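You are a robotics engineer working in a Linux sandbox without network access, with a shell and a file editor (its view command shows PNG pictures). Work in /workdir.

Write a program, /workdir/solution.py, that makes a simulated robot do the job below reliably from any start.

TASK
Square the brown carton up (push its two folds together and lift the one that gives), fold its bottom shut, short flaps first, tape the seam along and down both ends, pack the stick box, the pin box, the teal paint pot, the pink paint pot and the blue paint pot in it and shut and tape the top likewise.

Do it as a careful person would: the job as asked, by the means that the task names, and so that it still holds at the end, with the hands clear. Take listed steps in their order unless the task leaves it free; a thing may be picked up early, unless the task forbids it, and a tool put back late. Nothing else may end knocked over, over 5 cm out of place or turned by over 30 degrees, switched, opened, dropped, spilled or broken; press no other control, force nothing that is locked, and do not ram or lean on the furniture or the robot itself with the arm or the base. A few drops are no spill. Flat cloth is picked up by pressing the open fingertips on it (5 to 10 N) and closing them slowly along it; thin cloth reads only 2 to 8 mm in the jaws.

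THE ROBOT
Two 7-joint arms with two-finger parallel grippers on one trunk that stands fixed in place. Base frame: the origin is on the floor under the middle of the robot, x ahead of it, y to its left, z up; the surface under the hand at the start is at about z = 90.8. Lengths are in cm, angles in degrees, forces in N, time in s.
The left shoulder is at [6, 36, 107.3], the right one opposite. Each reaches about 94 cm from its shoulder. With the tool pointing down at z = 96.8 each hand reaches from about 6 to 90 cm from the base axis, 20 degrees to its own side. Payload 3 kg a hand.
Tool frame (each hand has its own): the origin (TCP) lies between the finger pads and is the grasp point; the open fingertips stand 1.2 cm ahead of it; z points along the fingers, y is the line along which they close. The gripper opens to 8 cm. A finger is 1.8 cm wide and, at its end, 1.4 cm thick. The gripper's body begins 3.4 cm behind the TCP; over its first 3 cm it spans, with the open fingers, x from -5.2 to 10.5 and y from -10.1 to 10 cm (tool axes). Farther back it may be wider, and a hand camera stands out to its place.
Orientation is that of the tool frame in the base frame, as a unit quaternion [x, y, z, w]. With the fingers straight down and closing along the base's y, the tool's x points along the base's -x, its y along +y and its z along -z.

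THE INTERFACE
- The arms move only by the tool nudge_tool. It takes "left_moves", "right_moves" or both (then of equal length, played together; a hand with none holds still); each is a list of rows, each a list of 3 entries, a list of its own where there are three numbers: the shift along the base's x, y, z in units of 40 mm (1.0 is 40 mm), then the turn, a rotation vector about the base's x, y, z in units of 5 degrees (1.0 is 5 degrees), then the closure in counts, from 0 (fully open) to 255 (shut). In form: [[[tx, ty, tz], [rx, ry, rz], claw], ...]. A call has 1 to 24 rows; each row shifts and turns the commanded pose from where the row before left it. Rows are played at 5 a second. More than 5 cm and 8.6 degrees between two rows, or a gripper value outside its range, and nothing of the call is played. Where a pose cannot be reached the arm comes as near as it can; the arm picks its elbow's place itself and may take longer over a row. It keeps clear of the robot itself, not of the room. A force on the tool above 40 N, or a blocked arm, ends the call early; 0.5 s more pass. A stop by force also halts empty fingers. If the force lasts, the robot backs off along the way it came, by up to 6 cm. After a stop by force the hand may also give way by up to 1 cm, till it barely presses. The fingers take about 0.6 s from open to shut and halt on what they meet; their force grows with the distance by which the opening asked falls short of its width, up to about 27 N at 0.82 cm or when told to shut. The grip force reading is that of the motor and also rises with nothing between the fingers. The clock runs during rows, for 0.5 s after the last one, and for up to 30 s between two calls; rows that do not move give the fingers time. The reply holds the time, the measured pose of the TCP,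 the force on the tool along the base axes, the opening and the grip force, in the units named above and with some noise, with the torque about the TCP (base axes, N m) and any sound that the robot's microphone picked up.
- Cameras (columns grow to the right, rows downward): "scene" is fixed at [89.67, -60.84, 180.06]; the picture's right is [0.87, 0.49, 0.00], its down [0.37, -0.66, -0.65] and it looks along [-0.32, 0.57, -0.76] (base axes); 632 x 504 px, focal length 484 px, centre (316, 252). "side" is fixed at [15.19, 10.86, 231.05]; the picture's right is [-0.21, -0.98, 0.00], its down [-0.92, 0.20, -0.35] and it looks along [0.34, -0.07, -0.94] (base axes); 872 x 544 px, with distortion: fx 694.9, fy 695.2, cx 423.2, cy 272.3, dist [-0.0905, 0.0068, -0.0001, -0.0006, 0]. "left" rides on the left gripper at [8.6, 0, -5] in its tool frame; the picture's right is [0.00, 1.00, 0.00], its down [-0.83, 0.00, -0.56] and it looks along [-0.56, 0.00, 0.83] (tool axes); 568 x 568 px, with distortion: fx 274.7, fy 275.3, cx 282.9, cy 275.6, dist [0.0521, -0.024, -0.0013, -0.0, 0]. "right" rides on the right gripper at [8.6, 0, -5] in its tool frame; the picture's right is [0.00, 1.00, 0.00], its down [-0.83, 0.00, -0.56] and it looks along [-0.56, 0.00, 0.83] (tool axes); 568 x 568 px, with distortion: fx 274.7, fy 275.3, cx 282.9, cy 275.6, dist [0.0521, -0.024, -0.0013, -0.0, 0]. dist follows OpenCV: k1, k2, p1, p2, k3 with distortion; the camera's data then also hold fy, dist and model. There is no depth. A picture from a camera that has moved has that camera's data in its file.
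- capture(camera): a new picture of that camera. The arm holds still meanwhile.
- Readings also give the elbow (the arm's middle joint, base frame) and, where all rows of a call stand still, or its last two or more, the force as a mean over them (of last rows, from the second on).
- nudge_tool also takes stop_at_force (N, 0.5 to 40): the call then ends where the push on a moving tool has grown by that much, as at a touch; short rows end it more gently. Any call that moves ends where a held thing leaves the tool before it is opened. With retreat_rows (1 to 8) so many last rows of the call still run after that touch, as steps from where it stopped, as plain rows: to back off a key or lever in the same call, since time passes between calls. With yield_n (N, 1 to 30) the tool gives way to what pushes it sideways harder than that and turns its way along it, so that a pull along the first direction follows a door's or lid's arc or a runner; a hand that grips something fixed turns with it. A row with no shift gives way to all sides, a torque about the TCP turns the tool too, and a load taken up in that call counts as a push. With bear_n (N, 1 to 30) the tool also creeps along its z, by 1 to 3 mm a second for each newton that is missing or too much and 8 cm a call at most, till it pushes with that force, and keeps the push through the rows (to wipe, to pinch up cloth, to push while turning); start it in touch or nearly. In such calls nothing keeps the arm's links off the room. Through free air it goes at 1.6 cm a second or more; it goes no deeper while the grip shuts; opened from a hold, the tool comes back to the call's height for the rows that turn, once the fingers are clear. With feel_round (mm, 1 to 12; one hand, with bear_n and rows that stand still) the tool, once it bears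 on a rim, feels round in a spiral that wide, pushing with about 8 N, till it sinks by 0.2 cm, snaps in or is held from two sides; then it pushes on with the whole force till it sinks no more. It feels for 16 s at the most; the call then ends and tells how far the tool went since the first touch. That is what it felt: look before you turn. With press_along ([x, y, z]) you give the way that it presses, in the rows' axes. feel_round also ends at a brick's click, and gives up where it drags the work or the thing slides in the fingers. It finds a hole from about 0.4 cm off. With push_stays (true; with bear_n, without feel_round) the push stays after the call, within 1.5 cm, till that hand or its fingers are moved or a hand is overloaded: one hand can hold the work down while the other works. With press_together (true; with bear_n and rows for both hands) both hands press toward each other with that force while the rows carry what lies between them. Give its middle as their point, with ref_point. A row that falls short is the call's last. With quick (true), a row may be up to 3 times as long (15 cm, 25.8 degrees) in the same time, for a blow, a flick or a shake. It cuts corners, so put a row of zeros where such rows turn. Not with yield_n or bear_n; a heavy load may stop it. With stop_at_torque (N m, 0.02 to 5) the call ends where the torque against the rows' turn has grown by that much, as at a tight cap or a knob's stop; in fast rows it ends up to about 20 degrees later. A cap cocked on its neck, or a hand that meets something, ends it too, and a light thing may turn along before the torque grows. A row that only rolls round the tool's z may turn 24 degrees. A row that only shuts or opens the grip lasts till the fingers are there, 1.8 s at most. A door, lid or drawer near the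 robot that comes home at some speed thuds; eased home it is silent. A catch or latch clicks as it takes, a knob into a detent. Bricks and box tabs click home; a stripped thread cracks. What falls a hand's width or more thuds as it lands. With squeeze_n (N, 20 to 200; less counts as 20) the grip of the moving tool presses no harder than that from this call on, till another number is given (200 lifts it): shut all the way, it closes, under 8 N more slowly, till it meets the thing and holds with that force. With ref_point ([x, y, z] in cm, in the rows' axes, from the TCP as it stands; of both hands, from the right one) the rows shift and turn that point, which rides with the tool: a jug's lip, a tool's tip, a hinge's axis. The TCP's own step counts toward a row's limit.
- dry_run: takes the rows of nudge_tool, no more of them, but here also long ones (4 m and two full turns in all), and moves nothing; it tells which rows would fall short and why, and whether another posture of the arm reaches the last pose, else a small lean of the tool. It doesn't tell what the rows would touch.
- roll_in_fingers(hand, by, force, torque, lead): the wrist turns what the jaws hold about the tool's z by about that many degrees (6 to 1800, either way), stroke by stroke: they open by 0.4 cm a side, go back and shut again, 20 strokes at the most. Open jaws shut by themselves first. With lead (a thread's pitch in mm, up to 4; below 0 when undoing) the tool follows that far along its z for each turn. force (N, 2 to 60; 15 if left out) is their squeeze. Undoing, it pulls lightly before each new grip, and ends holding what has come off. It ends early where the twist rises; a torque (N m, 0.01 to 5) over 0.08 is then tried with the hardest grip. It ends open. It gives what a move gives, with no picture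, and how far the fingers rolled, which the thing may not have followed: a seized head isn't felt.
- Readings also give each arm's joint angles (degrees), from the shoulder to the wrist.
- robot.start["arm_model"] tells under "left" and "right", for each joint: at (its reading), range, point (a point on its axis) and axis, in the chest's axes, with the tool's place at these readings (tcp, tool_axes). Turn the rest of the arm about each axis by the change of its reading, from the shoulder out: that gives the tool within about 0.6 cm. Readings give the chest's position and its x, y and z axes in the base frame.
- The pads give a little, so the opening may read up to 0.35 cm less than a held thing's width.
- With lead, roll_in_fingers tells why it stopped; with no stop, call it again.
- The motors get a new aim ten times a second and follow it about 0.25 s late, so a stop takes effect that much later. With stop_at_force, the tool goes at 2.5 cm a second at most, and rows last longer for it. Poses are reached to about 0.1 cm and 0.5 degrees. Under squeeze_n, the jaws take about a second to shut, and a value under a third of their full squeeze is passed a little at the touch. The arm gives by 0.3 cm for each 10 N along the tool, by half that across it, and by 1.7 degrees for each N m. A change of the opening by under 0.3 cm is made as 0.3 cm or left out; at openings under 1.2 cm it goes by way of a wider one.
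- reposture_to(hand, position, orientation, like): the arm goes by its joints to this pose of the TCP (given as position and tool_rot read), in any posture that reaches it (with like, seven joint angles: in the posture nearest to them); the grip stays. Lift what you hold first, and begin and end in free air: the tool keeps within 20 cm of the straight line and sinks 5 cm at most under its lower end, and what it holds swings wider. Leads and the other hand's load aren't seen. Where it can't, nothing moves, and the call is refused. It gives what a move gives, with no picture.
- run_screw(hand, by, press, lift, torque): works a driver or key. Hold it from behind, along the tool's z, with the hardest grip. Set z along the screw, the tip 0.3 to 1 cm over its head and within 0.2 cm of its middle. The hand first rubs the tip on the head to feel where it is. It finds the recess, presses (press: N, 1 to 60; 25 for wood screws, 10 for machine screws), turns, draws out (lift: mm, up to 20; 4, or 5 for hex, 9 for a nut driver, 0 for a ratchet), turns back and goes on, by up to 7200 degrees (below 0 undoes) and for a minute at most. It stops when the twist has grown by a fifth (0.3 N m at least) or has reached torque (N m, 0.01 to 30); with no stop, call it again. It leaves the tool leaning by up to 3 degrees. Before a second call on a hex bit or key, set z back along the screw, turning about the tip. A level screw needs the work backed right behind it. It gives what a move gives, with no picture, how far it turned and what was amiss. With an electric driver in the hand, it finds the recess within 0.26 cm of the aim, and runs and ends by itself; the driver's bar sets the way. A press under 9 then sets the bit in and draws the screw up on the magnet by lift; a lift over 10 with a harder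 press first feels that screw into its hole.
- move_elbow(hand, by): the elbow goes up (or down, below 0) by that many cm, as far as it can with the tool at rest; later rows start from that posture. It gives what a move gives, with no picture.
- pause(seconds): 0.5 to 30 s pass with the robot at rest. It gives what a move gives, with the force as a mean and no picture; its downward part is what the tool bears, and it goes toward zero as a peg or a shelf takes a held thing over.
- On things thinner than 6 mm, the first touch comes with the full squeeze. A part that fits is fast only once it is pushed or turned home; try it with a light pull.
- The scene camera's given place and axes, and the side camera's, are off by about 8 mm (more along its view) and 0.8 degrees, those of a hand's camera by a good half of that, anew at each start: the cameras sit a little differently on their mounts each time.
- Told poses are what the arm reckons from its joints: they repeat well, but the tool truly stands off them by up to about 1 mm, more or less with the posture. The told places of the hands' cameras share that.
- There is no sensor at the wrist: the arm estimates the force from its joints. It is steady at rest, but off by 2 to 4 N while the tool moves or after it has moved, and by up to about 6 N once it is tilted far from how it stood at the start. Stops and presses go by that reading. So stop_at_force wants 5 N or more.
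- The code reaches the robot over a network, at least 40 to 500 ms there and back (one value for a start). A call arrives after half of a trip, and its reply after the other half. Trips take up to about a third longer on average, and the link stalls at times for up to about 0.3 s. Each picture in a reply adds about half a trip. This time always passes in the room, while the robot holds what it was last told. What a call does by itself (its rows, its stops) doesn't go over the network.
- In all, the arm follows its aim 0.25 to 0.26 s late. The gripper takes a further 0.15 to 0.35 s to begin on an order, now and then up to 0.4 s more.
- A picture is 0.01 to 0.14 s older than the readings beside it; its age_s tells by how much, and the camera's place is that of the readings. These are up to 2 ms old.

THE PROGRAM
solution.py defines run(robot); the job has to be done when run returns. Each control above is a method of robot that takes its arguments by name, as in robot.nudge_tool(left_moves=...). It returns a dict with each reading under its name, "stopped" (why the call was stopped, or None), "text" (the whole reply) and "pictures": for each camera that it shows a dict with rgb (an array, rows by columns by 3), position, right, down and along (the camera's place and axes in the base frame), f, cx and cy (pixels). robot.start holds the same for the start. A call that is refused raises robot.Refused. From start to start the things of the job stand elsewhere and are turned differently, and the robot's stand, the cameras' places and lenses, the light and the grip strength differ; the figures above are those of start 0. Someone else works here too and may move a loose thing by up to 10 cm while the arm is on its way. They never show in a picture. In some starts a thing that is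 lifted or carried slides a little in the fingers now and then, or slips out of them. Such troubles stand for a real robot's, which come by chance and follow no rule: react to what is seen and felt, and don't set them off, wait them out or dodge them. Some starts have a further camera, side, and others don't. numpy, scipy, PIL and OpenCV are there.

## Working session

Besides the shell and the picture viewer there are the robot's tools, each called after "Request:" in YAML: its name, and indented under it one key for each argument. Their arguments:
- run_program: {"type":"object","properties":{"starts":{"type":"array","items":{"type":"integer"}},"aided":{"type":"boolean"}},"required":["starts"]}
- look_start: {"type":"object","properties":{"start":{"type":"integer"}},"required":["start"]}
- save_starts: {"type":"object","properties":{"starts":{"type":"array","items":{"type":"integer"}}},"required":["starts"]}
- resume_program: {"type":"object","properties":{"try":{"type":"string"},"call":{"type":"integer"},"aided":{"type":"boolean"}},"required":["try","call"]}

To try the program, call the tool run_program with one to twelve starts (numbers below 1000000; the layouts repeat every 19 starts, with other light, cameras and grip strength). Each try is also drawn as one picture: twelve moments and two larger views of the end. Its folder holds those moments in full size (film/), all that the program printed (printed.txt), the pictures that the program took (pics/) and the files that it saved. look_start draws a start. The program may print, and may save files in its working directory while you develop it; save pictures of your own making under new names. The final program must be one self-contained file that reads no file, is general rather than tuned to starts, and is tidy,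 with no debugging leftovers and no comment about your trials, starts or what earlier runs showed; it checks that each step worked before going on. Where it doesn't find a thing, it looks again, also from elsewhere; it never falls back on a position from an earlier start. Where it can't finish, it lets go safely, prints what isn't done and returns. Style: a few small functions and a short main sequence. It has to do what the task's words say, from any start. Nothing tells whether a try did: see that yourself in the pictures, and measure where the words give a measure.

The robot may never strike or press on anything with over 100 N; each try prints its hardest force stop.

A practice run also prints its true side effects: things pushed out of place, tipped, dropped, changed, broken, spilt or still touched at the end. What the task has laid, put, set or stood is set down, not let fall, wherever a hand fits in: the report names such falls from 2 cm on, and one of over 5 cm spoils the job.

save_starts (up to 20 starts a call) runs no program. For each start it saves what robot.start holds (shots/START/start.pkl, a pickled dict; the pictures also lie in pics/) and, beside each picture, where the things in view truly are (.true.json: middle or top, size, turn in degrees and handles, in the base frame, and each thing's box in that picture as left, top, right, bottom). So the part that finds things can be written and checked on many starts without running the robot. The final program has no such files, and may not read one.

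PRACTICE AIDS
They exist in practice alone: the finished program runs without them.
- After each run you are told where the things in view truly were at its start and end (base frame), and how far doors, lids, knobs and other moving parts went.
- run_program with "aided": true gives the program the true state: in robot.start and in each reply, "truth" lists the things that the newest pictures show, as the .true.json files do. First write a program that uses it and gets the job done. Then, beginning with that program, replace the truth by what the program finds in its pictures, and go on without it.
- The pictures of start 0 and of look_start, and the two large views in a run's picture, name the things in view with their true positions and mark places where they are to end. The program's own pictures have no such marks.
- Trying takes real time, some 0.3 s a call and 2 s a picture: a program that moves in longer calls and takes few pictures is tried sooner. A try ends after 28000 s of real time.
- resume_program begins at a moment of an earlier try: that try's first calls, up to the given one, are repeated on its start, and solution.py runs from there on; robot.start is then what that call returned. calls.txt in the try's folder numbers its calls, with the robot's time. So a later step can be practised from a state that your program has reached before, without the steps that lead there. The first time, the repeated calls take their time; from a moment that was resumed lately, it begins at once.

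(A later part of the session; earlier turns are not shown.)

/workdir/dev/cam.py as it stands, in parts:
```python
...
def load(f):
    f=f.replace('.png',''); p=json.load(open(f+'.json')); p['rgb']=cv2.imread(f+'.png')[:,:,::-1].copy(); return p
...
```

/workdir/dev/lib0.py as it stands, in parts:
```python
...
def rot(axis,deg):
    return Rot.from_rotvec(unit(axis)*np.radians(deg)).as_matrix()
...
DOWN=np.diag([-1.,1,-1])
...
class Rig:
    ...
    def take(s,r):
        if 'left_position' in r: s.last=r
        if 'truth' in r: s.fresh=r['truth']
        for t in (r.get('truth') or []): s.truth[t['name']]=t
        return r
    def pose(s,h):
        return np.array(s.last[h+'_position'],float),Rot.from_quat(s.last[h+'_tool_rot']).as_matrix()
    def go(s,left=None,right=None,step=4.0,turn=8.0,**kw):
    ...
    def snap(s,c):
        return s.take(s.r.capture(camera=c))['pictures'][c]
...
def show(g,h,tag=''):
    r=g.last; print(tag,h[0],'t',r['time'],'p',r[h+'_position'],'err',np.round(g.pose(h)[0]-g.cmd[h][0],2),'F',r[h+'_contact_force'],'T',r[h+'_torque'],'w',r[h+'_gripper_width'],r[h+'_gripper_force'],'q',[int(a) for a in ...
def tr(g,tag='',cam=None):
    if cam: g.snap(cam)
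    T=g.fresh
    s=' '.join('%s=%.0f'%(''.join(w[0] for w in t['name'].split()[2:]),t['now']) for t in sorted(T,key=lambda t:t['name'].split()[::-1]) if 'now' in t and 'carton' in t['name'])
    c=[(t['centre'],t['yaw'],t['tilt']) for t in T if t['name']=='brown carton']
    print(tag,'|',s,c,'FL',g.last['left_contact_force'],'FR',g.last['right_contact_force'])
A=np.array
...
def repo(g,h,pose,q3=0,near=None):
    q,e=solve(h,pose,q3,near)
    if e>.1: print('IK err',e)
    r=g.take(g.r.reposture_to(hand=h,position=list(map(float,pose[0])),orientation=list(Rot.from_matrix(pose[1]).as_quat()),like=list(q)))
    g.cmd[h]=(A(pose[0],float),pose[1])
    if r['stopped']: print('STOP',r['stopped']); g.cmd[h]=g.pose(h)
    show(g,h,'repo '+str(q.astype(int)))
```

```bash
cd /workdir; echo ------; cat dev/lib0.py; echo ------; cat dev/t.py; echo -----; cat dev/off.py; ls runs
```

```text
------
import numpy as np, cv2, json, time
from scipy.spatial.transform import Rotation as Rot

def unit(v):
    v=np.asarray(v,float); return v/np.linalg.norm(v)
def rot(axis,deg):
    return Rot.from_rotvec(unit(axis)*np.radians(deg)).as_matrix()
X,Y,Z=np.eye(3)
DOWN=np.diag([-1.,1,-1])
def frame(z,x):
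    z=unit(z); x=unit(np.asarray(x,float)-z*np.dot(x,z)); return np.column_stack([x,np.cross(z,x),z])

class Rig:
    def __init__(s,robot):
        M.update(robot.start['arm_model']); s.r=robot; s.last=robot.start; s.claw={}; s.cmd={}; s.truth={}
        for h in('left','right'):
            s.cmd[h]=s.pose(h)
            w=s.last[h+'_gripper_width']
            s.claw[h]=255 if s.last[h+'_gripper_force']>5 else int(np.clip(255*(1-w/8),0,255))
        s.take(s.last)
    def take(s,r):
        if 'left_position' in r: s.last=r
        if 'truth' in r: s.fresh=r['truth']
        for t in (r.get('truth') or []): s.truth[t['name']]=t
        return r
    def pose(s,h):
        return np.array(s.last[h+'_position'],float),Rot.from_quat(s.last[h+'_tool_rot']).as_matrix()
    def go(s,left=None,right=None,step=4.0,turn=8.0,**kw):
        goals={h:g for h,g in(('left',left),('right',right)) if g is not None}
        n=1
        for h,g in goals.items():
            p,R=s.cmd[h]
            n=max(n,np.linalg.norm(g[0]-p)/step,np.degrees(Rot.from_matrix(g[1]@R.T).magnitude())/turn)
        n=int(np.ceil(n)); rows={}
        for h,g in goals.items():
            p,R=s.cmd[h]
            if len(g)>2: s.claw[h]=g[2]
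            rows[h]=[[list((g[0]-p)/n/4),list(np.degrees(Rot.from_matrix(g[1]@R.T).as_rotvec())/n/5),s.claw[h]]]*n
            s.cmd[h]=(np.array(g[0],float),g[1])
        for i in range(0,n,24):
            r=s.take(s.r.nudge_tool(**{h+'_moves':v[i:i+24] for h,v in rows.items()},**kw))
            short=[v for k,v in r.items() if 'reach' in k]
            if r['stopped'] or short:
                print('STOP',r['stopped'],short)
                for h in goals: s.cmd[h]=s.pose(h)
                break
        return r
    def snap(s,c):
        return s.take(s.r.capture(camera=c))['pictures'][c]
CAMP=np.array([8.6,0,-5]); CAMR=np.column_stack([[0,1,0],[-0.827,0,-0.562],[-0.562,0,0.827]])
def campose(at,along,dist,down):
    a=unit(along); d=unit(np.asarray(down,float)-a*np.dot(down,a)); C=np.column_stack([np.cross(d,a),d,a])
    R=Rot.from_matrix(C@CAMR.T).as_matrix(); return np.asarray(at)-a*dist-R@CAMP,R

def show(g,h,tag=''):
    r=g.last; print(tag,h[0],'t',r['time'],'p',r[h+'_position'],'err',np.round(g.pose(h)[0]-g.cmd[h][0],2),'F',r[h+'_contact_force'],'T',r[h+'_torque'],'w',r[h+'_gripper_width'],r[h+'_gripper_force'],'q',[int(a) for a in r[h+'_joint angles']])
def tr(g,tag='',cam=None):
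    if cam: g.snap(cam)
    T=g.fresh
    s=' '.join('%s=%.0f'%(''.join(w[0] for w in t['name'].split()[2:]),t['now']) for t in sorted(T,key=lambda t:t['name'].split()[::-1]) if 'now' in t and 'carton' in t['name'])
    c=[(t['centre'],t['yaw'],t['tilt']) for t in T if t['name']=='brown carton']
    print(tag,'|',s,c,'FL',g.last['left_contact_force'],'FR',g.last['right_contact_force'])
A=np.array
def grip(g,h,c,n=5,**kw):
    g.claw[h]=c
    return g.take(g.r.nudge_tool(**{h+'_moves':[[[0,0,0],[0,0,0],c]]*n},**kw))
def thing(g,n):
    for t in g.fresh:
        if n in t['name']: print({k:v for k,v in t.items() if k!='box'})
ROLLER=A([18.9,-3.25,0])
def gunpose(p,s,t):
    c,n=np.cos(np.radians(t)),np.sin(np.radians(t))
    gx=-Z*c-s*n; gy=-s*c+Z*n; G=np.column_stack([gx,gy,np.cross(gx,gy)])
    return A(p)-G@ROLLER,G@DOWN

M={}
def rod(a,t):
    K=np.array([[0,-a[2],a[1]],[a[2],0,-a[0]],[-a[1],a[0],0]]); return np.eye(3)+np.sin(t)*K+(1-np.cos(t))*K@K
def fk(h,q):
    m=M[h]; R=np.eye(3); t=np.array([0,0,107.3]); P=[];Ax=[]
    for a,p,d in zip(np.array(m['axis']),np.array(m['point']),np.radians(np.array(q)-m['at'])):
        a=a/np.linalg.norm(a); P.append(R@p+t); Ax.append(R@a); J=rod(a,d); t=t+R@(p-J@p); R=R@J
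    return R@m['tcp']+t,R@np.array(m['tool_axes']).T,np.array(P),np.array(Ax)
def ik(h,q,p,R,it=30,q3=None):
    q=np.array(q,float); lo,hi=np.array(M[h]['range']).T; lo=lo.copy(); lo[3]=25
    for _ in range(it):
        t,T,P,A=fk(h,q); J=np.vstack([np.cross(A,t-P).T,20*A.T]); e=np.r_[p-t,20*Rot.from_matrix(R@T.T).as_rotvec()]
        if q3 is not None: J=np.vstack([J,[0,0,20,0,0,0,0]]); e=np.r_[e,20*np.radians(q3-q[2])]
        if np.linalg.norm(e)<0.02: break
        d=np.degrees(J.T@np.linalg.solve(J@J.T+np.eye(len(e)),e)); q=np.clip(q+d*min(1,15/abs(d).max()),lo,hi)
    return q,np.linalg.norm(e)

def sim(h,q,poses,n=8,pr=True):
    q=np.array(q,float); p0,R0=poses[0]
    for p,R in poses:
        for s in np.arange(1,n+1)/n:
            q,e=ik(h,q,p0+(p-p0)*s,Rot.from_rotvec(Rot.from_matrix(R@R0.T).as_rotvec()*s).as_matrix()@R0)
        p0,R0=p,R; P=fk(h,q)[2]
        if pr: print(h[0],q.astype(int),'err %.1f'%e,'elbow',P[3].astype(int),'wrist',P[5].astype(int))
    return q
def solve(h,pose,q3=0,near=None):
    best=None
    for q5 in (0,-100,100):
        for q7 in (-150,-40,70):
            q,e=ik(h,[20,10,q3,100,q5,90,q7],*pose,it=60,q3=q3)
            c=e*1000+(abs(q[4])+abs(q[6]+45)*.2+max(0,10-q[5])*10 if near is None else abs(q-near).sum())
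            if best is None or c<best[0]: best=(c,q,e)
    return best[1],best[2]
def repo(g,h,pose,q3=0,near=None):
    q,e=solve(h,pose,q3,near)
    if e>.1: print('IK err',e)
    r=g.take(g.r.reposture_to(hand=h,position=list(map(float,pose[0])),orientation=list(Rot.from_matrix(pose[1]).as_quat()),like=list(q)))
    g.cmd[h]=(A(pose[0],float),pose[1])
    if r['stopped']: print('STOP',r['stopped']); g.cmd[h]=g.pose(h)
    show(g,h,'repo '+str(q.astype(int)))
------
def run(robot):
    g=Rig(robot)
    g.go(left=(A([45,5,135.]),DOWN),right=(A([50,-30,120]),rot(Z,90)@DOWN))
    g.go(right=campose([55,42,112],[0.1,1,-0.25],65,[0,0,1])); g.snap('right'); show(g,'right'); show(g,'left'); g.snap('side'); g.snap('scene')
    g.go(left=(A([35,0,135.]),DOWN))
    g.go(right=campose([50,42,108],[-0.6,1,-0.3],45,[0,0,1])); g.snap('right'); show(g,'right'); show(g,'left')
    g.go(right=campose([50,42,100],[0.3,1,-0.2],40,[0,0,1])); g.snap('right'); show(g,'right'); show(g,'left')
    r=robot.dry_run(right_moves=[[[0,0,5],[0,0,0],0],[[0,5,0],[0,0,0],0],[[15,0,0],[0,0,0],0]]); print(r['text'])
    r=g.take(robot.move_elbow(hand='right',by=-3)); show(g,'right');print(r['right_elbow'])
    r=g.go(right=g.cmd['right']); show(g,'right');print(r['right_elbow'])
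    r=grip(g,'right',0,20); show(g,'right');print(r['right_elbow'])
    r=g.go(right=(g.cmd['right'][0]-Y,g.cmd['right'][1]),step=.05); show(g,'right');print(r['right_elbow'])
-----
import sys,pickle; sys.path.insert(0,'/workdir/dev')
from lib0 import *
M.update(pickle.load(open('/workdir/shots/6/start.pkl','rb'))['arm_model'])
002_start6
003_start6
004_start6
005_start6
006_start6
007_start6
008_start6
009_start6
010_start6
011_start6
012_start6
013_start6
014_start6
```

View /workdir/start0/pics/000_scene.png

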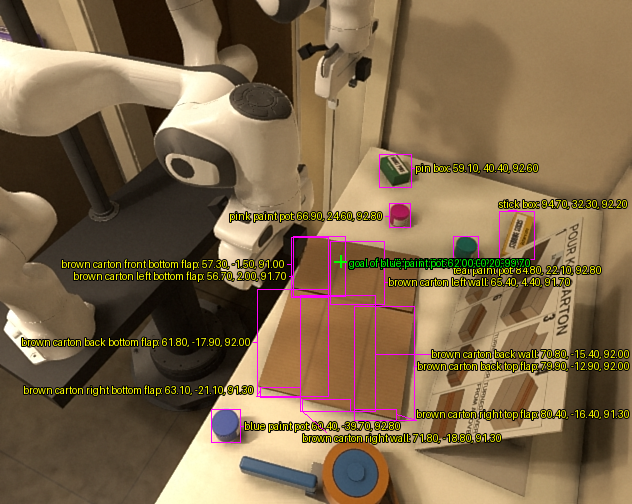

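```bash
cd /workdir; ls runs/007_start6 runs/013_start6; cat runs/013_start6/calls.txt | cut -c1-200 | head -50; ls dev; cat runs/013_start6/printed.txt | cut -c1-250 | head -60
```

```text
runs/007_start6:
calls.txt
film
film.png
pics
printed.txt
solution.py

runs/013_start6:
calls.txt
film
film.png
pics
printed.txt
solution.py
1 3.3 s nudge_tool
2 5.3 s nudge_tool
3 7.1 s nudge_tool
4 8.1 s nudge_tool
5 9.1 s nudge_tool
6 10.1 s nudge_tool
7 11.0 s nudge_tool
8 12.0 s nudge_tool
9 12.9 s nudge_tool
10 14.0 s nudge_tool
11 15.0 s nudge_tool
12 16.2 s nudge_tool
13 17.4 s nudge_tool
14 18.8 s nudge_tool
15 20.2 s nudge_tool
16 20.5 s capture
17 20.8 s capture
18 22.7 s nudge_tool
19 24.7 s nudge_tool
20 27.5 s nudge_tool
21 29.0 s nudge_tool
22 30.3 s nudge_tool
23 31.7 s nudge_tool
24 33.3 s nudge_tool
25 36.1 s nudge_tool
26 38.5 s nudge_tool
27 40.5 s nudge_tool
28 41.6 s nudge_tool
29 42.6 s nudge_tool
30 42.8 s capture
31 44.7 s nudge_tool
32 46.5 s nudge_tool
33 47.9 s nudge_tool
34 51.3 s nudge_tool
35 56.3 s nudge_tool
36 57.9 s nudge_tool
37 60.3 s nudge_tool
38 60.5 s capture
39 60.9 s capture
cam.py
crop.py
kin.py
last.sh
lastc.py
lib0.py
mont.py
off.py
t.py
STOP stopped in row 9 (left hand): the arm was blocked (forearm on something outside); the commanded pose is now the measured one []
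tilt | lbf=0 rbf=-0 btf=0 ftf=0 ltf=0 rtf=-0 bw=145 lw=35 rw=35 [([71.4, -3.2, 92.4], -90.0, 1)] FL [0.9, 0.6, -0.7] FR [0.1, -3.1, -1.4]
45 | lbf=0 rbf=-0 btf=0 ftf=0 ltf=0 rtf=-0 bw=136 lw=44 rw=44 [([71.5, -3.2, 92.5], -90.0, 1)] FL [0.9, 1.8, -2.2] FR [0.6, -3.7, -2.7]
[ 71.65       -28.38523053 105.12001586] [ 71.5        -28.54821875 104.99950176]
55 | lbf=0 rbf=-0 btf=0 ftf=-0 ltf=0 rtf=-0 bw=126 lw=54 rw=54 [([71.5, -3.2, 92.4], -90.0, 1)] FL [1.3, 5.2, -0.3] FR [0.9, -13.2, 10.2]
65 | lbf=0 rbf=-0 btf=0 ftf=-0 ltf=0 rtf=-0 bw=116 lw=64 rw=64 [([71.5, -3.2, 92.4], -90.0, 1)] FL [0.9, 6.8, -0.6] FR [1.6, -18.6, 25.1]
STOP stopped in row 3 (right hand): the force on the tool passed its limit at 42 N (the readings are from after the stop); the commanded pose is now the measured one []
75 | lbf=0 rbf=-0 btf=0 ftf=-0 ltf=0 rtf=-0 bw=107 lw=73 rw=73 [([71.4, -3.2, 92.5], -90.0, 1)] FL [0.8, 0.1, -1.2] FR [2.4, -3.3, 2.4]
STOP stopped in row 4 (left hand): the arm was blocked (forearm on something outside); the commanded pose is now the measured one []
82 | fbf=1 lbf=0 rbf=0 btf=0 ltf=0 rtf=-0 bw=104 lw=76 rw=76 [([71.5, -3.9, 92.2], -89.0, 0)] FL [-0.3, 1.9, 1.0] FR [0.7, -3.6, 3.4]
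STOP stopped in row 3 (left hand): the arm was blocked (forearm on something outside); the commanded pose is now the measured one []
88 | bbf=0 lbf=0 rbf=0 btf=0 ltf=0 rtf=-0 bw=99 lw=81 rw=81 [([71.3, -4.6, 92.2], -88.0, 0)] FL [1.3, -0.4, 1.0] FR [1.9, -4.4, 3.3]
STOP stopped in row 7 (left hand): the arm was blocked; the commanded pose is now the measured one []
left off | bbf=0 fbf=1 lbf=-0 btf=0 ftf=0 ltf=0 bw=150 lw=30 rw=30 [([71.3, 1.3, 92.2], -89.0, 0)] FL [1.2, -0.4, 0.0] FR [2.0, -3.5, -1.8]
STOP stopped in row 2 (left hand): the arm was blocked; the commanded pose is now the measured one []
STOP stopped in row 1 (left hand): the arm was blocked; the commanded pose is now the measured one []
 l t 42.6 p [70.81, 11.53, 98.04] err [0. 0. 0.] F [0.8, -0.1, 0.7] T [-0.13, 0.14, -0.52] w 0.0 22.1 q [-4, 29, 23, 97, 19, 49, -87]
STOP stopped in row 1 (left hand): the arm was blocked (forearm on something outside); the commanded pose is now the measured one []
 l t 46.5 p [70.7, 11.47, 98.03] err [-0.02  0.    0.01] F [0.6, 0.4, 0.6] T [-0.29, 0.15, -0.29] w 0.0 22.1 q [0, 28, 18, 98, 21, 49, -88]
pinch | bbf=0 fbf=1 lbf=-0 btf=0 ftf=0 ltf=0 bw=155 lw=25 rw=25 [([71.3, 1.3, 92.2], -89.0, 0)] FL [0.6, 0.4, 0.6] FR [2.4, -1.6, -2.0]
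right off | bbf=0 fbf=1 lbf=-0 btf=0 ftf=0 ltf=0 bw=155 lw=25 rw=25 [([71.3, 1.3, 92.2], -89.0, 0)] FL [0.1, 0.5, 1.4] FR [1.2, -1.5, -3.0]
 r t 56.3 p [53.03, -10.63, 103.97] err [ 0.03  0.07 -0.03] F [0.8, -2.9, -2.6] T [-0.38, -0.38, 0.09] w 8.0 0.1 q [122, -57, -88, 155, -161, 94, 118]
 r t 60.3 p [60.47, -10.67, 103.99] err [-0.03  0.03 -0.01] F [1.6, -1.4, -2.1] T [-0.25, -0.15, 0.12] w 0.0 22.1 q [126, -56, -93, 143, -163, 84, 118]
pinch | bbf=0 fbf=1 lbf=-0 rbf=-0 ftf=0 ltf=0 bw=155 lw=25 rw=25 [([71.3, 1.3, 92.2], -89.0, 0)] FL [1.0, 1.3, -0.3] FR [1.6, -1.4, -2.1]
```

```bash
cd /workdir; python3 - <<'E'
import json
for c in ['scene','side']:
    T=json.load(open(f'shots/6/pics/000_{c}.true.json'))
    if isinstance(T,dict): print(T.keys()); T=T.get('things',T)
    for t in T: print({k:v for k,v in t.items() if k!='box'})
    print()
    break
E
ls shots/6 shots/6/pics
```

```text
dict_keys(['time_s', 'things'])
{'name': 'brown carton', 'centre': [71.6, -4.2, 92.2], 'size': [24.0, 10.1, 0.4], 'yaw': -90.0, 'tilt': 0, 'foot_top_z': [92.0, 92.3]}
{'name': 'stick box', 'centre': [86.7, 21.0, 93.4], 'size': [15.5, 4.5, 2.8], 'yaw': 1.0, 'tilt': 0, 'foot_top_z': [92.0, 94.8]}
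{'name': 'brown carton inside', 'top': [67.1, -4.2, 100.8], 'size': [22.8, 15.8], 'yaw': -90.0}
{'name': 'pin box', 'centre': [69.1, 33.3, 93.8], 'size': [8.5, 5.0, 3.6], 'yaw': -5.0, 'tilt': 0, 'foot_top_z': [92.0, 95.6]}
{'name': 'teal paint pot', 'centre': [91.1, 13.1, 94.0], 'size': [4.8, 4.8, 4.0], 'yaw': -58.0, 'tilt': 0, 'foot_top_z': [92.0, 96.0]}
{'name': 'pink paint pot', 'centre': [90.3, 0.0, 94.0], 'size': [4.8, 4.8, 4.0], 'yaw': -87.0, 'tilt': 0, 'foot_top_z': [92.0, 96.0]}
{'name': 'blue paint pot', 'centre': [55.0, -49.4, 94.0], 'size': [4.8, 4.8, 4.0], 'yaw': 129.0, 'tilt': 0, 'foot_top_z': [92.0, 96.0]}
{'name': 'brown carton right bottom flap', 'centre': [62.6, -24.7, 92.5], 'handles': [[59.1, -22.0, 92.4]], 'moves': 'turns', 'axis': [0.0, 1.0, -0.03], 'pivot': [66.9, -24.7, 92.5], 'now': -0.0, 'shut_open': [90.0, 0.0]}
{'name': 'brown carton back bottom flap', 'centre': [62.2, -21.2, 93.2], 'handles': [[58.7, -25.1, 93.2]], 'moves': 'turns', 'axis': [0.0, -1.0, 0.0], 'pivot': [66.5, -21.2, 93.2], 'now': 0.0, 'shut_open': [90.0, 0.0]}
{'name': 'brown carton right wall', 'centre': [71.6, -24.8, 92.5], 'moves': 'turns', 'axis': [-1.0, 0.0, 0.0], 'pivot': [71.6, -16.2, 92.3], 'now': 2.0, 'shut_open': [90.0, 0.0]}
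{'name': 'brown carton back wall', 'centre': [71.6, -21.2, 93.2], 'moves': 'turns', 'axis': [-1.0, 0.0, 0.0], 'pivot': [71.6, -33.2, 93.0], 'now': 178.0, 'shut_open': [90.0, 0.0]}
{'name': 'brown carton right top flap', 'centre': [80.6, -24.7, 92.5], 'handles': [[84.0, -24.7, 92.5]], 'moves': 'turns', 'axis': [0.0, -1.0, 0.03], 'pivot': [76.2, -24.7, 92.5], 'now': -0.0, 'shut_open': [90.0, 0.0]}
{'name': 'brown carton back top flap', 'centre': [80.9, -21.2, 93.2], 'handles': [[84.4, -21.2, 93.2]], 'moves': 'turns', 'axis': [0.0, 1.0, 0.0], 'pivot': [76.6, -21.2, 93.2], 'now': 0.0, 'shut_open': [90.0, 0.0]}
{'name': 'blue tape gun', 'centre': [76.9, -47.7, 94.9], 'size': [30.7, 12.5, 5.8], 'yaw': 8.0, 'tilt': 0, 'foot_top_z': [92.0, 97.8], 'handles': [[67.9, -50.7, 94.9]]}
{'name': 'brown carton front bottom flap', 'centre': [62.2, -4.2, 92.2], 'handles': [[58.7, -0.3, 92.2]], 'moves': 'turns', 'axis': [0.0, 1.0, 0.0], 'pivot': [66.5, -4.2, 92.2], 'now': 0.0, 'shut_open': [90.0, 0.0]}
{'name': 'brown carton left bottom flap', 'centre': [62.6, -0.7, 92.9], 'handles': [[59.1, -3.5, 93.0]], 'moves': 'turns', 'axis': [0.0, -1.0, 0.03], 'pivot': [66.9, -0.7, 92.9], 'now': 0.0, 'shut_open': [90.0, 0.0]}

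shots/6:
pics
start.pkl

shots/6/pics:
000_left.json
000_left.png
000_left.true.json
000_right.json
000_right.png
000_right.true.json
000_scene.json
000_scene.png
000_scene.true.json
000_side.json
000_side.png
000_side.true.json
```

```bash
cd /workdir; sed -n '/^def run/,$p' runs/013_start6/solution.py; sed -n '/^def run/,$p' runs/007_start6/solution.py; cat runs/007_start6/printed.txt | cut -c1-200
```

```text
def run(robot):
    g=Rig(robot)
    RL=rot(X,-25)@rot(Z,-90)@DOWN
    c=lambda a:A([0,-np.cos(np.radians(a)),np.sin(np.radians(a))])
    def carton(): return A([t for t in g.fresh if t['name']=='brown carton'][0]['centre'])
    piv=carton()+[0,-12,0.1]
    def at(a,r,t):
        R=rot(X,t)@rot(Z,90)@DOWN
        return piv+r*c(a)+0.35*c(a-90)-R@[-0.9,0,1.2],R
    g.go(left=(A([71.6,9.9,93.7]),RL),turn=3); tr(g,'tilt')
    p0=g.cmd['right'][0]
    g.go(right=(p0+17*(c(45)-c(35)),g.cmd['right'][1]),step=1); tr(g,45); print(g.cmd['right'][0],at(45,17,15)[0])
    for a,r,t in ((55,16,20),(65,15,30),(75,14.5,35),(82,14.5,40),(88,14.5,45)):
        g.go(right=at(a,r,t),step=1); tr(g,a)
    g.go(left=(A([71.6,14,100]),RL),step=1); tr(g,'left off')
    H=rot(Y,-90)@DOWN
    g.go(left=(A([50,20,108]),rot(Y,-45)@DOWN)); y=carton()[1]
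    g.go(left=(A([53,y+12,104]),H,0)); show(g,'left'); g.snap('left')
    g.go(left=(A([60.5,y+12,104]),H),step=2); grip(g,'left',255); show(g,'left'); tr(g,'pinch')
    g.go(right=(g.cmd['right'][0]+[0,-5,2],g.cmd['right'][1]),step=2); tr(g,'right off')
    g.go(right=(A([50,y-24,110]),rot(Y,-45)@DOWN))
    g.go(right=(A([53,y-12,104]),H,0)); show(g,'right')
    g.go(right=(A([60.5,y-12,104]),H),step=2); grip(g,'right',255); show(g,'right'); tr(g,'pinch')
    g.snap('scene'); g.snap('side')
def run(robot):
    g=Rig(robot)
    A=np.array
    RL=rot(Z,-90)@DOWN; RR=rot(X,15)@rot(Z,90)@DOWN
    g.go(left=(A([71.6,11,105.]),RL,255),right=(A([71.6,-36,105.]),RR,255))
    g.go(left=(A([71.6,9.3,94.]),RL),right=(A([71.6,-35.5,94]),RR),step=2)
    g.go(left=(A([71.6,9.3,93.15]),RL),right=(A([71.6,-34.4,93.5]),RR),step=.3)
    for i in range(12):
        g.go(right=(g.cmd['right'][0]+[0,.2,0],RR)); tr(g,'push')
        if g.last['left_contact_force'][1]>5 or g.last['right_contact_force'][1]<-10: break
    show(g,'right'); show(g,'left')
    p0=g.cmd['right'][0]
    for a in (4,6,8,12,17,25,35,50,60):
        c=lambda a:A([0,-np.cos(np.radians(a)),np.sin(np.radians(a))])
        p=p0+17*(c(a)-c(2.5))
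        g.go(right=(p,RR),step=.5); tr(g,a)
        if a in (17,60): g.snap('scene'); g.snap('right')
push | lbf=0 rbf=-0 btf=0 ltf=0 rtf=-0 bw=178 lw=2 rw=2 [([71.6, -4.1, 92.2], -90.0, 0)] FL [0.3, -1.2, 0.3] FR [1.0, -2.1, -1.0]
push | lbf=0 rbf=-0 btf=0 ltf=0 rtf=-0 bw=178 lw=2 rw=2 [([71.6, -3.8, 92.2], -90.0, 0)] FL [0.6, -1.1, 2.0] FR [0.6, -0.9, -0.6]
push | lbf=0 rbf=-0 ftf=0 ltf=0 rtf=-0 bw=178 lw=2 rw=2 [([71.6, -3.6, 92.2], -90.0, 0)] FL [1.0, -1.6, 2.6] FR [0.5, -0.8, -1.0]
push | lbf=0 rbf=-0 ftf=0 ltf=0 rtf=-0 bw=178 lw=2 rw=2 [([71.6, -3.5, 92.2], -90.0, 0)] FL [1.0, -1.4, 2.6] FR [0.5, -2.0, -1.3]
push | lbf=0 rbf=-0 ftf=0 ltf=0 rtf=-0 bw=178 lw=2 rw=2 [([71.6, -3.5, 92.2], -90.0, 0)] FL [0.8, -0.8, 3.2] FR [0.6, -5.1, -1.0]
push | lbf=0 rbf=-0 ftf=0 ltf=0 rtf=-0 bw=178 lw=2 rw=2 [([71.6, -3.3, 92.2], -90.0, 0)] FL [0.1, 3.9, 3.4] FR [0.3, -4.3, -1.3]
push | lbf=0 rbf=-0 ftf=0 ltf=0 rtf=-0 bw=178 lw=2 rw=2 [([71.6, -3.2, 92.2], -90.0, 0)] FL [0.1, 5.2, 3.7] FR [1.1, -6.1, -0.5]
 r t 14.0 p [71.6, -33.33, 93.62] err [ 0.   -0.33  0.12] F [1.1, -6.1, -0.5] T [-0.45, -0.02, -0.06] w 0.0 21.7 q [-3, 27, 2, 101, 17, 52, -101]
 l t 14.0 p [71.65, 9.64, 93.17] err [0.05 0.34 0.02] F [0.1, 5.2, 3.7] T [-0.03, 0.12, -0.05] w 0.0 21.9 q [11, 36, 13, 87, -9, 57, -62]
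4 | lbf=0 rbf=-0 ftf=0 ltf=0 rtf=-0 bw=178 lw=2 rw=2 [([71.6, -3.2, 92.2], -90.0, 0)] FL [0.2, 5.3, 3.5] FR [0.4, -5.9, -2.0]
6 | lbf=0 rbf=-0 ftf=0 ltf=0 rtf=-0 bw=178 lw=2 rw=2 [([71.5, -3.1, 92.4], -90.0, 1)] FL [0.2, 5.8, 3.6] FR [2.2, -7.4, -2.3]
8 | lbf=0 rbf=-0 ftf=0 ltf=0 rtf=-0 bw=178 lw=2 rw=2 [([71.5, -3.1, 92.6], -90.0, 2)] FL [0.2, 6.3, 3.5] FR [1.6, -7.3, -3.6]
12 | lbf=0 rbf=-0 ftf=0 ltf=0 rtf=-0 bw=178 lw=2 rw=2 [([71.5, -3.1, 92.9], -90.0, 3)] FL [0.2, 7.1, 3.8] FR [0.3, -9.2, -2.5]
17 | fbf=0 lbf=0 rbf=-0 ftf=0 ltf=0 rtf=-0 bw=176 lw=4 rw=4 [([71.5, -3.0, 93.2], -90.0, 5)] FL [-0.2, 8.9, 3.8] FR [0.9, -11.4, -2.0]
25 | lbf=0 rbf=-0 btf=0 ftf=0 ltf=0 rtf=-0 bw=156 lw=24 rw=24 [([71.5, -3.1, 92.2], -90.0, 0)] FL [-0.7, 7.6, 4.3] FR [0.6, -7.9, -1.8]
35 | lbf=0 rbf=-0 btf=0 ftf=0 ltf=0 rtf=-0 bw=146 lw=34 rw=34 [([71.5, -3.1, 92.2], -90.0, 0)] FL [-0.6, 8.3, 3.9] FR [0.7, -9.7, 1.2]
50 | lbf=0 rbf=-0 btf=0 ftf=0 ltf=0 rtf=-0 bw=131 lw=49 rw=49 [([71.5, -3.2, 92.2], -90.0, 0)] FL [-0.6, 8.6, 3.9] FR [0.8, -10.0, 2.1]
60 | bbf=0 lbf=0 rbf=-0 btf=0 ltf=0 rtf=-0 bw=122 lw=58 rw=58 [([71.6, -3.4, 92.2], -90.0, 0)] FL [-2.8, 17.5, 9.2] FR [1.4, -16.4, 3.4]
```

View /workdir/runs/008_start6/film.png

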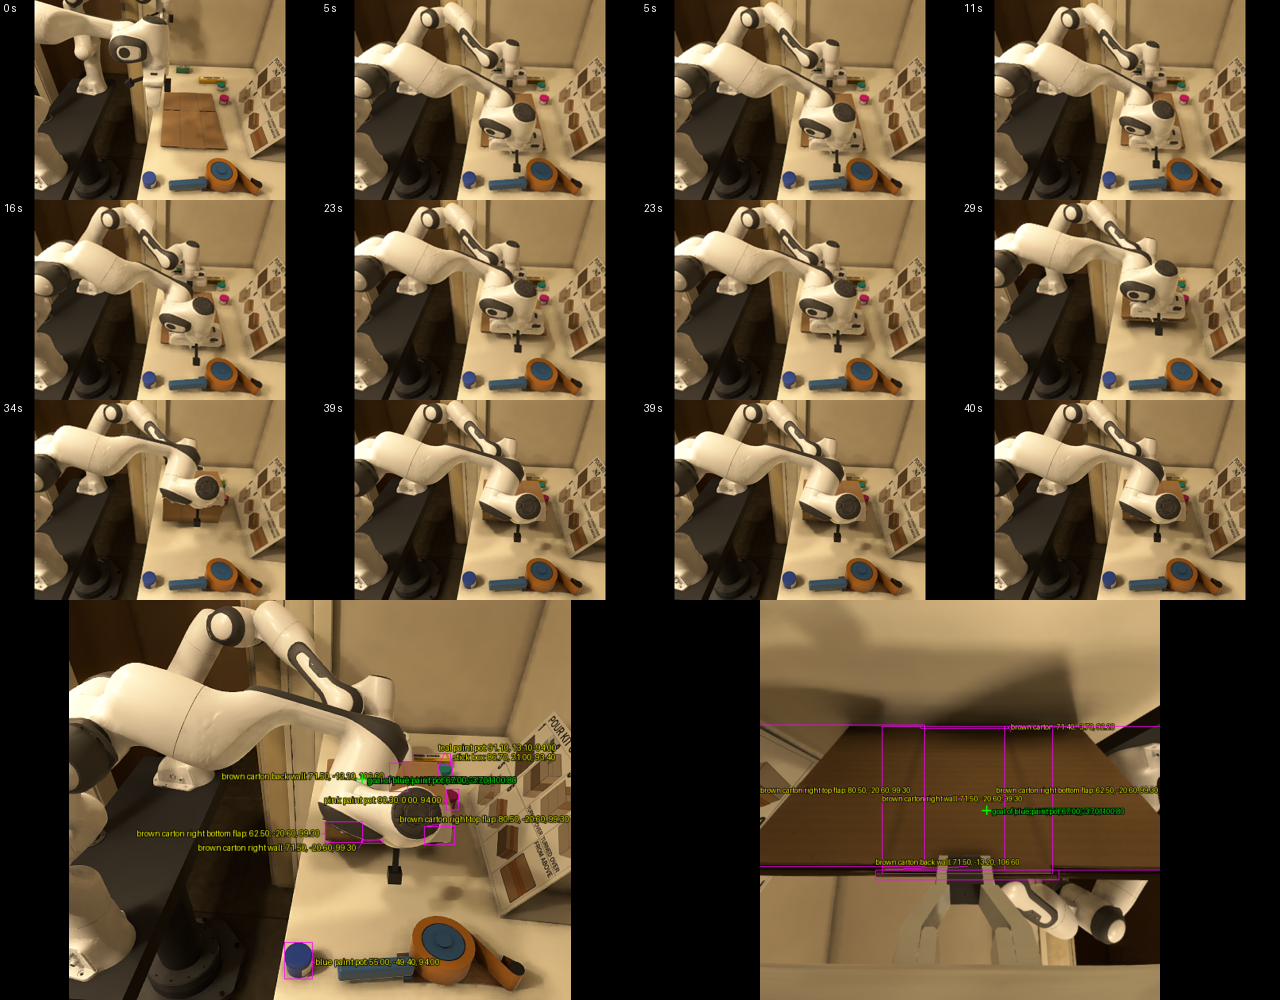

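```bash
cd /workdir; cat >> dev/lib0.py <<'E'

class Site:
    def __init__(s,o,yaw): s.o=A(o,float); s.yaw=yaw; s.R=rot(Z,yaw)
    def __call__(s,p,R,*c,tip=(0,0,0)): return (s.o+s.R@(A(p,float)-R@A(tip,float)),s.R@R)+c
    def loc(s,p): return s.R.T@(A(p)-s.o)
def T_(g,n): return [t for t in g.fresh if t['name']==n][0]
sin=lambda a:np.sin(np.radians(a)); cos=lambda a:np.cos(np.radians(a))
def path(g,left=None,right=None,step=4.0,turn=8.0,**kw):
    ways={h:w for h,w in(('left',left),('right',right)) if w is not None}
    rows={h:[] for h in ways}
    for i in range(len(list(ways.values())[0])):
        n=1
        for h,w in ways.items():
            p,R=g.cmd[h]; n=max(n,np.linalg.norm(w[i][0]-p)/step,np.degrees(Rot.from_matrix(w[i][1]@R.T).magnitude())/turn)
        n=int(np.ceil(n-1e-6))
        for h,w in ways.items():
            p,R=g.cmd[h]
            if len(w[i])>2: g.claw[h]=w[i][2]
            rows[h]+=[[list((w[i][0]-p)/n/4),list(np.degrees(Rot.from_matrix(w[i][1]@R.T).as_rotvec())/n/5),g.claw[h]]]*n
            g.cmd[h]=(A(w[i][0],float),w[i][1])
    for i in range(0,len(rows[h]),24):
        r=g.take(g.r.nudge_tool(**{h+'_moves':v[i:i+24] for h,v in rows.items()},**kw))
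        short=[v for k,v in r.items() if 'reach' in k]
        if r['stopped'] or short:
            print('STOP',r['stopped'],short)
            for h in ways: g.cmd[h]=g.pose(h)
            break
    return r
E
cat > dev/t.py <<'E'
def run(robot):
    g=Rig(robot)
    c=T_(g,'brown carton'); S=Site(c['centre'][:2]+[c['foot_top_z'][0]],c['yaw']+90)
    RL=lambda t:rot(X,-t)@rot(Z,-90)@DOWN; RR=lambda t:rot(X,t)@DOWN
    L=lambda y,z,t=0:S([0,y,z+1.8*sin(t)],RL(t),255,tip=[-.9,0,1.23])
    Rr=lambda y,z,t=15:S([0,y,z],RR(t),0,tip=[0,-4,1.23])
    repo(g,'left',L(13,20)[:2],-5)
    g.go(left=L(13,10),right=Rr(-30.5,10))
    g.go(left=L(12.7,.7),right=Rr(-30.5,1),step=2)
    g.go(left=L(12.7,-.08),right=Rr(-29,.5),step=.3); show(g,'left'); show(g,'right')
    y=-29
    for i in range(16):
        y+=.2; g.go(right=Rr(y,.5)); 
        if g.last['left_contact_force'][1]>5 or g.last['right_contact_force'][1]<-10: break
    tr(g,'push %.1f'%y)
    for As in ((6,12,17),(21,25),(30,35),(40,45),(50,55),(60,65),(70,75),(80,85)):
        l=[];r=[]
        for a in As:
            d=17*(cos(2.5)-cos(a)); s=max(0,d-3)*.5; t=np.clip(a-45,0,32)
            l+=[L(12.7-s,-.08+.3*(a>45),t)]; r+=[Rr(y+d-s,.5+17*(sin(a)-sin(2.5)))]
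        path(g,left=l,right=r,step=.6); tr(g,a)
    show(g,'left'); show(g,'right'); g.snap('scene'); g.snap('right')
    print(S.loc(g.cmd['right'][0]),y+d-s)
E
cat dev/lib0.py dev/t.py > solution.py
```

```text
(no output)
```

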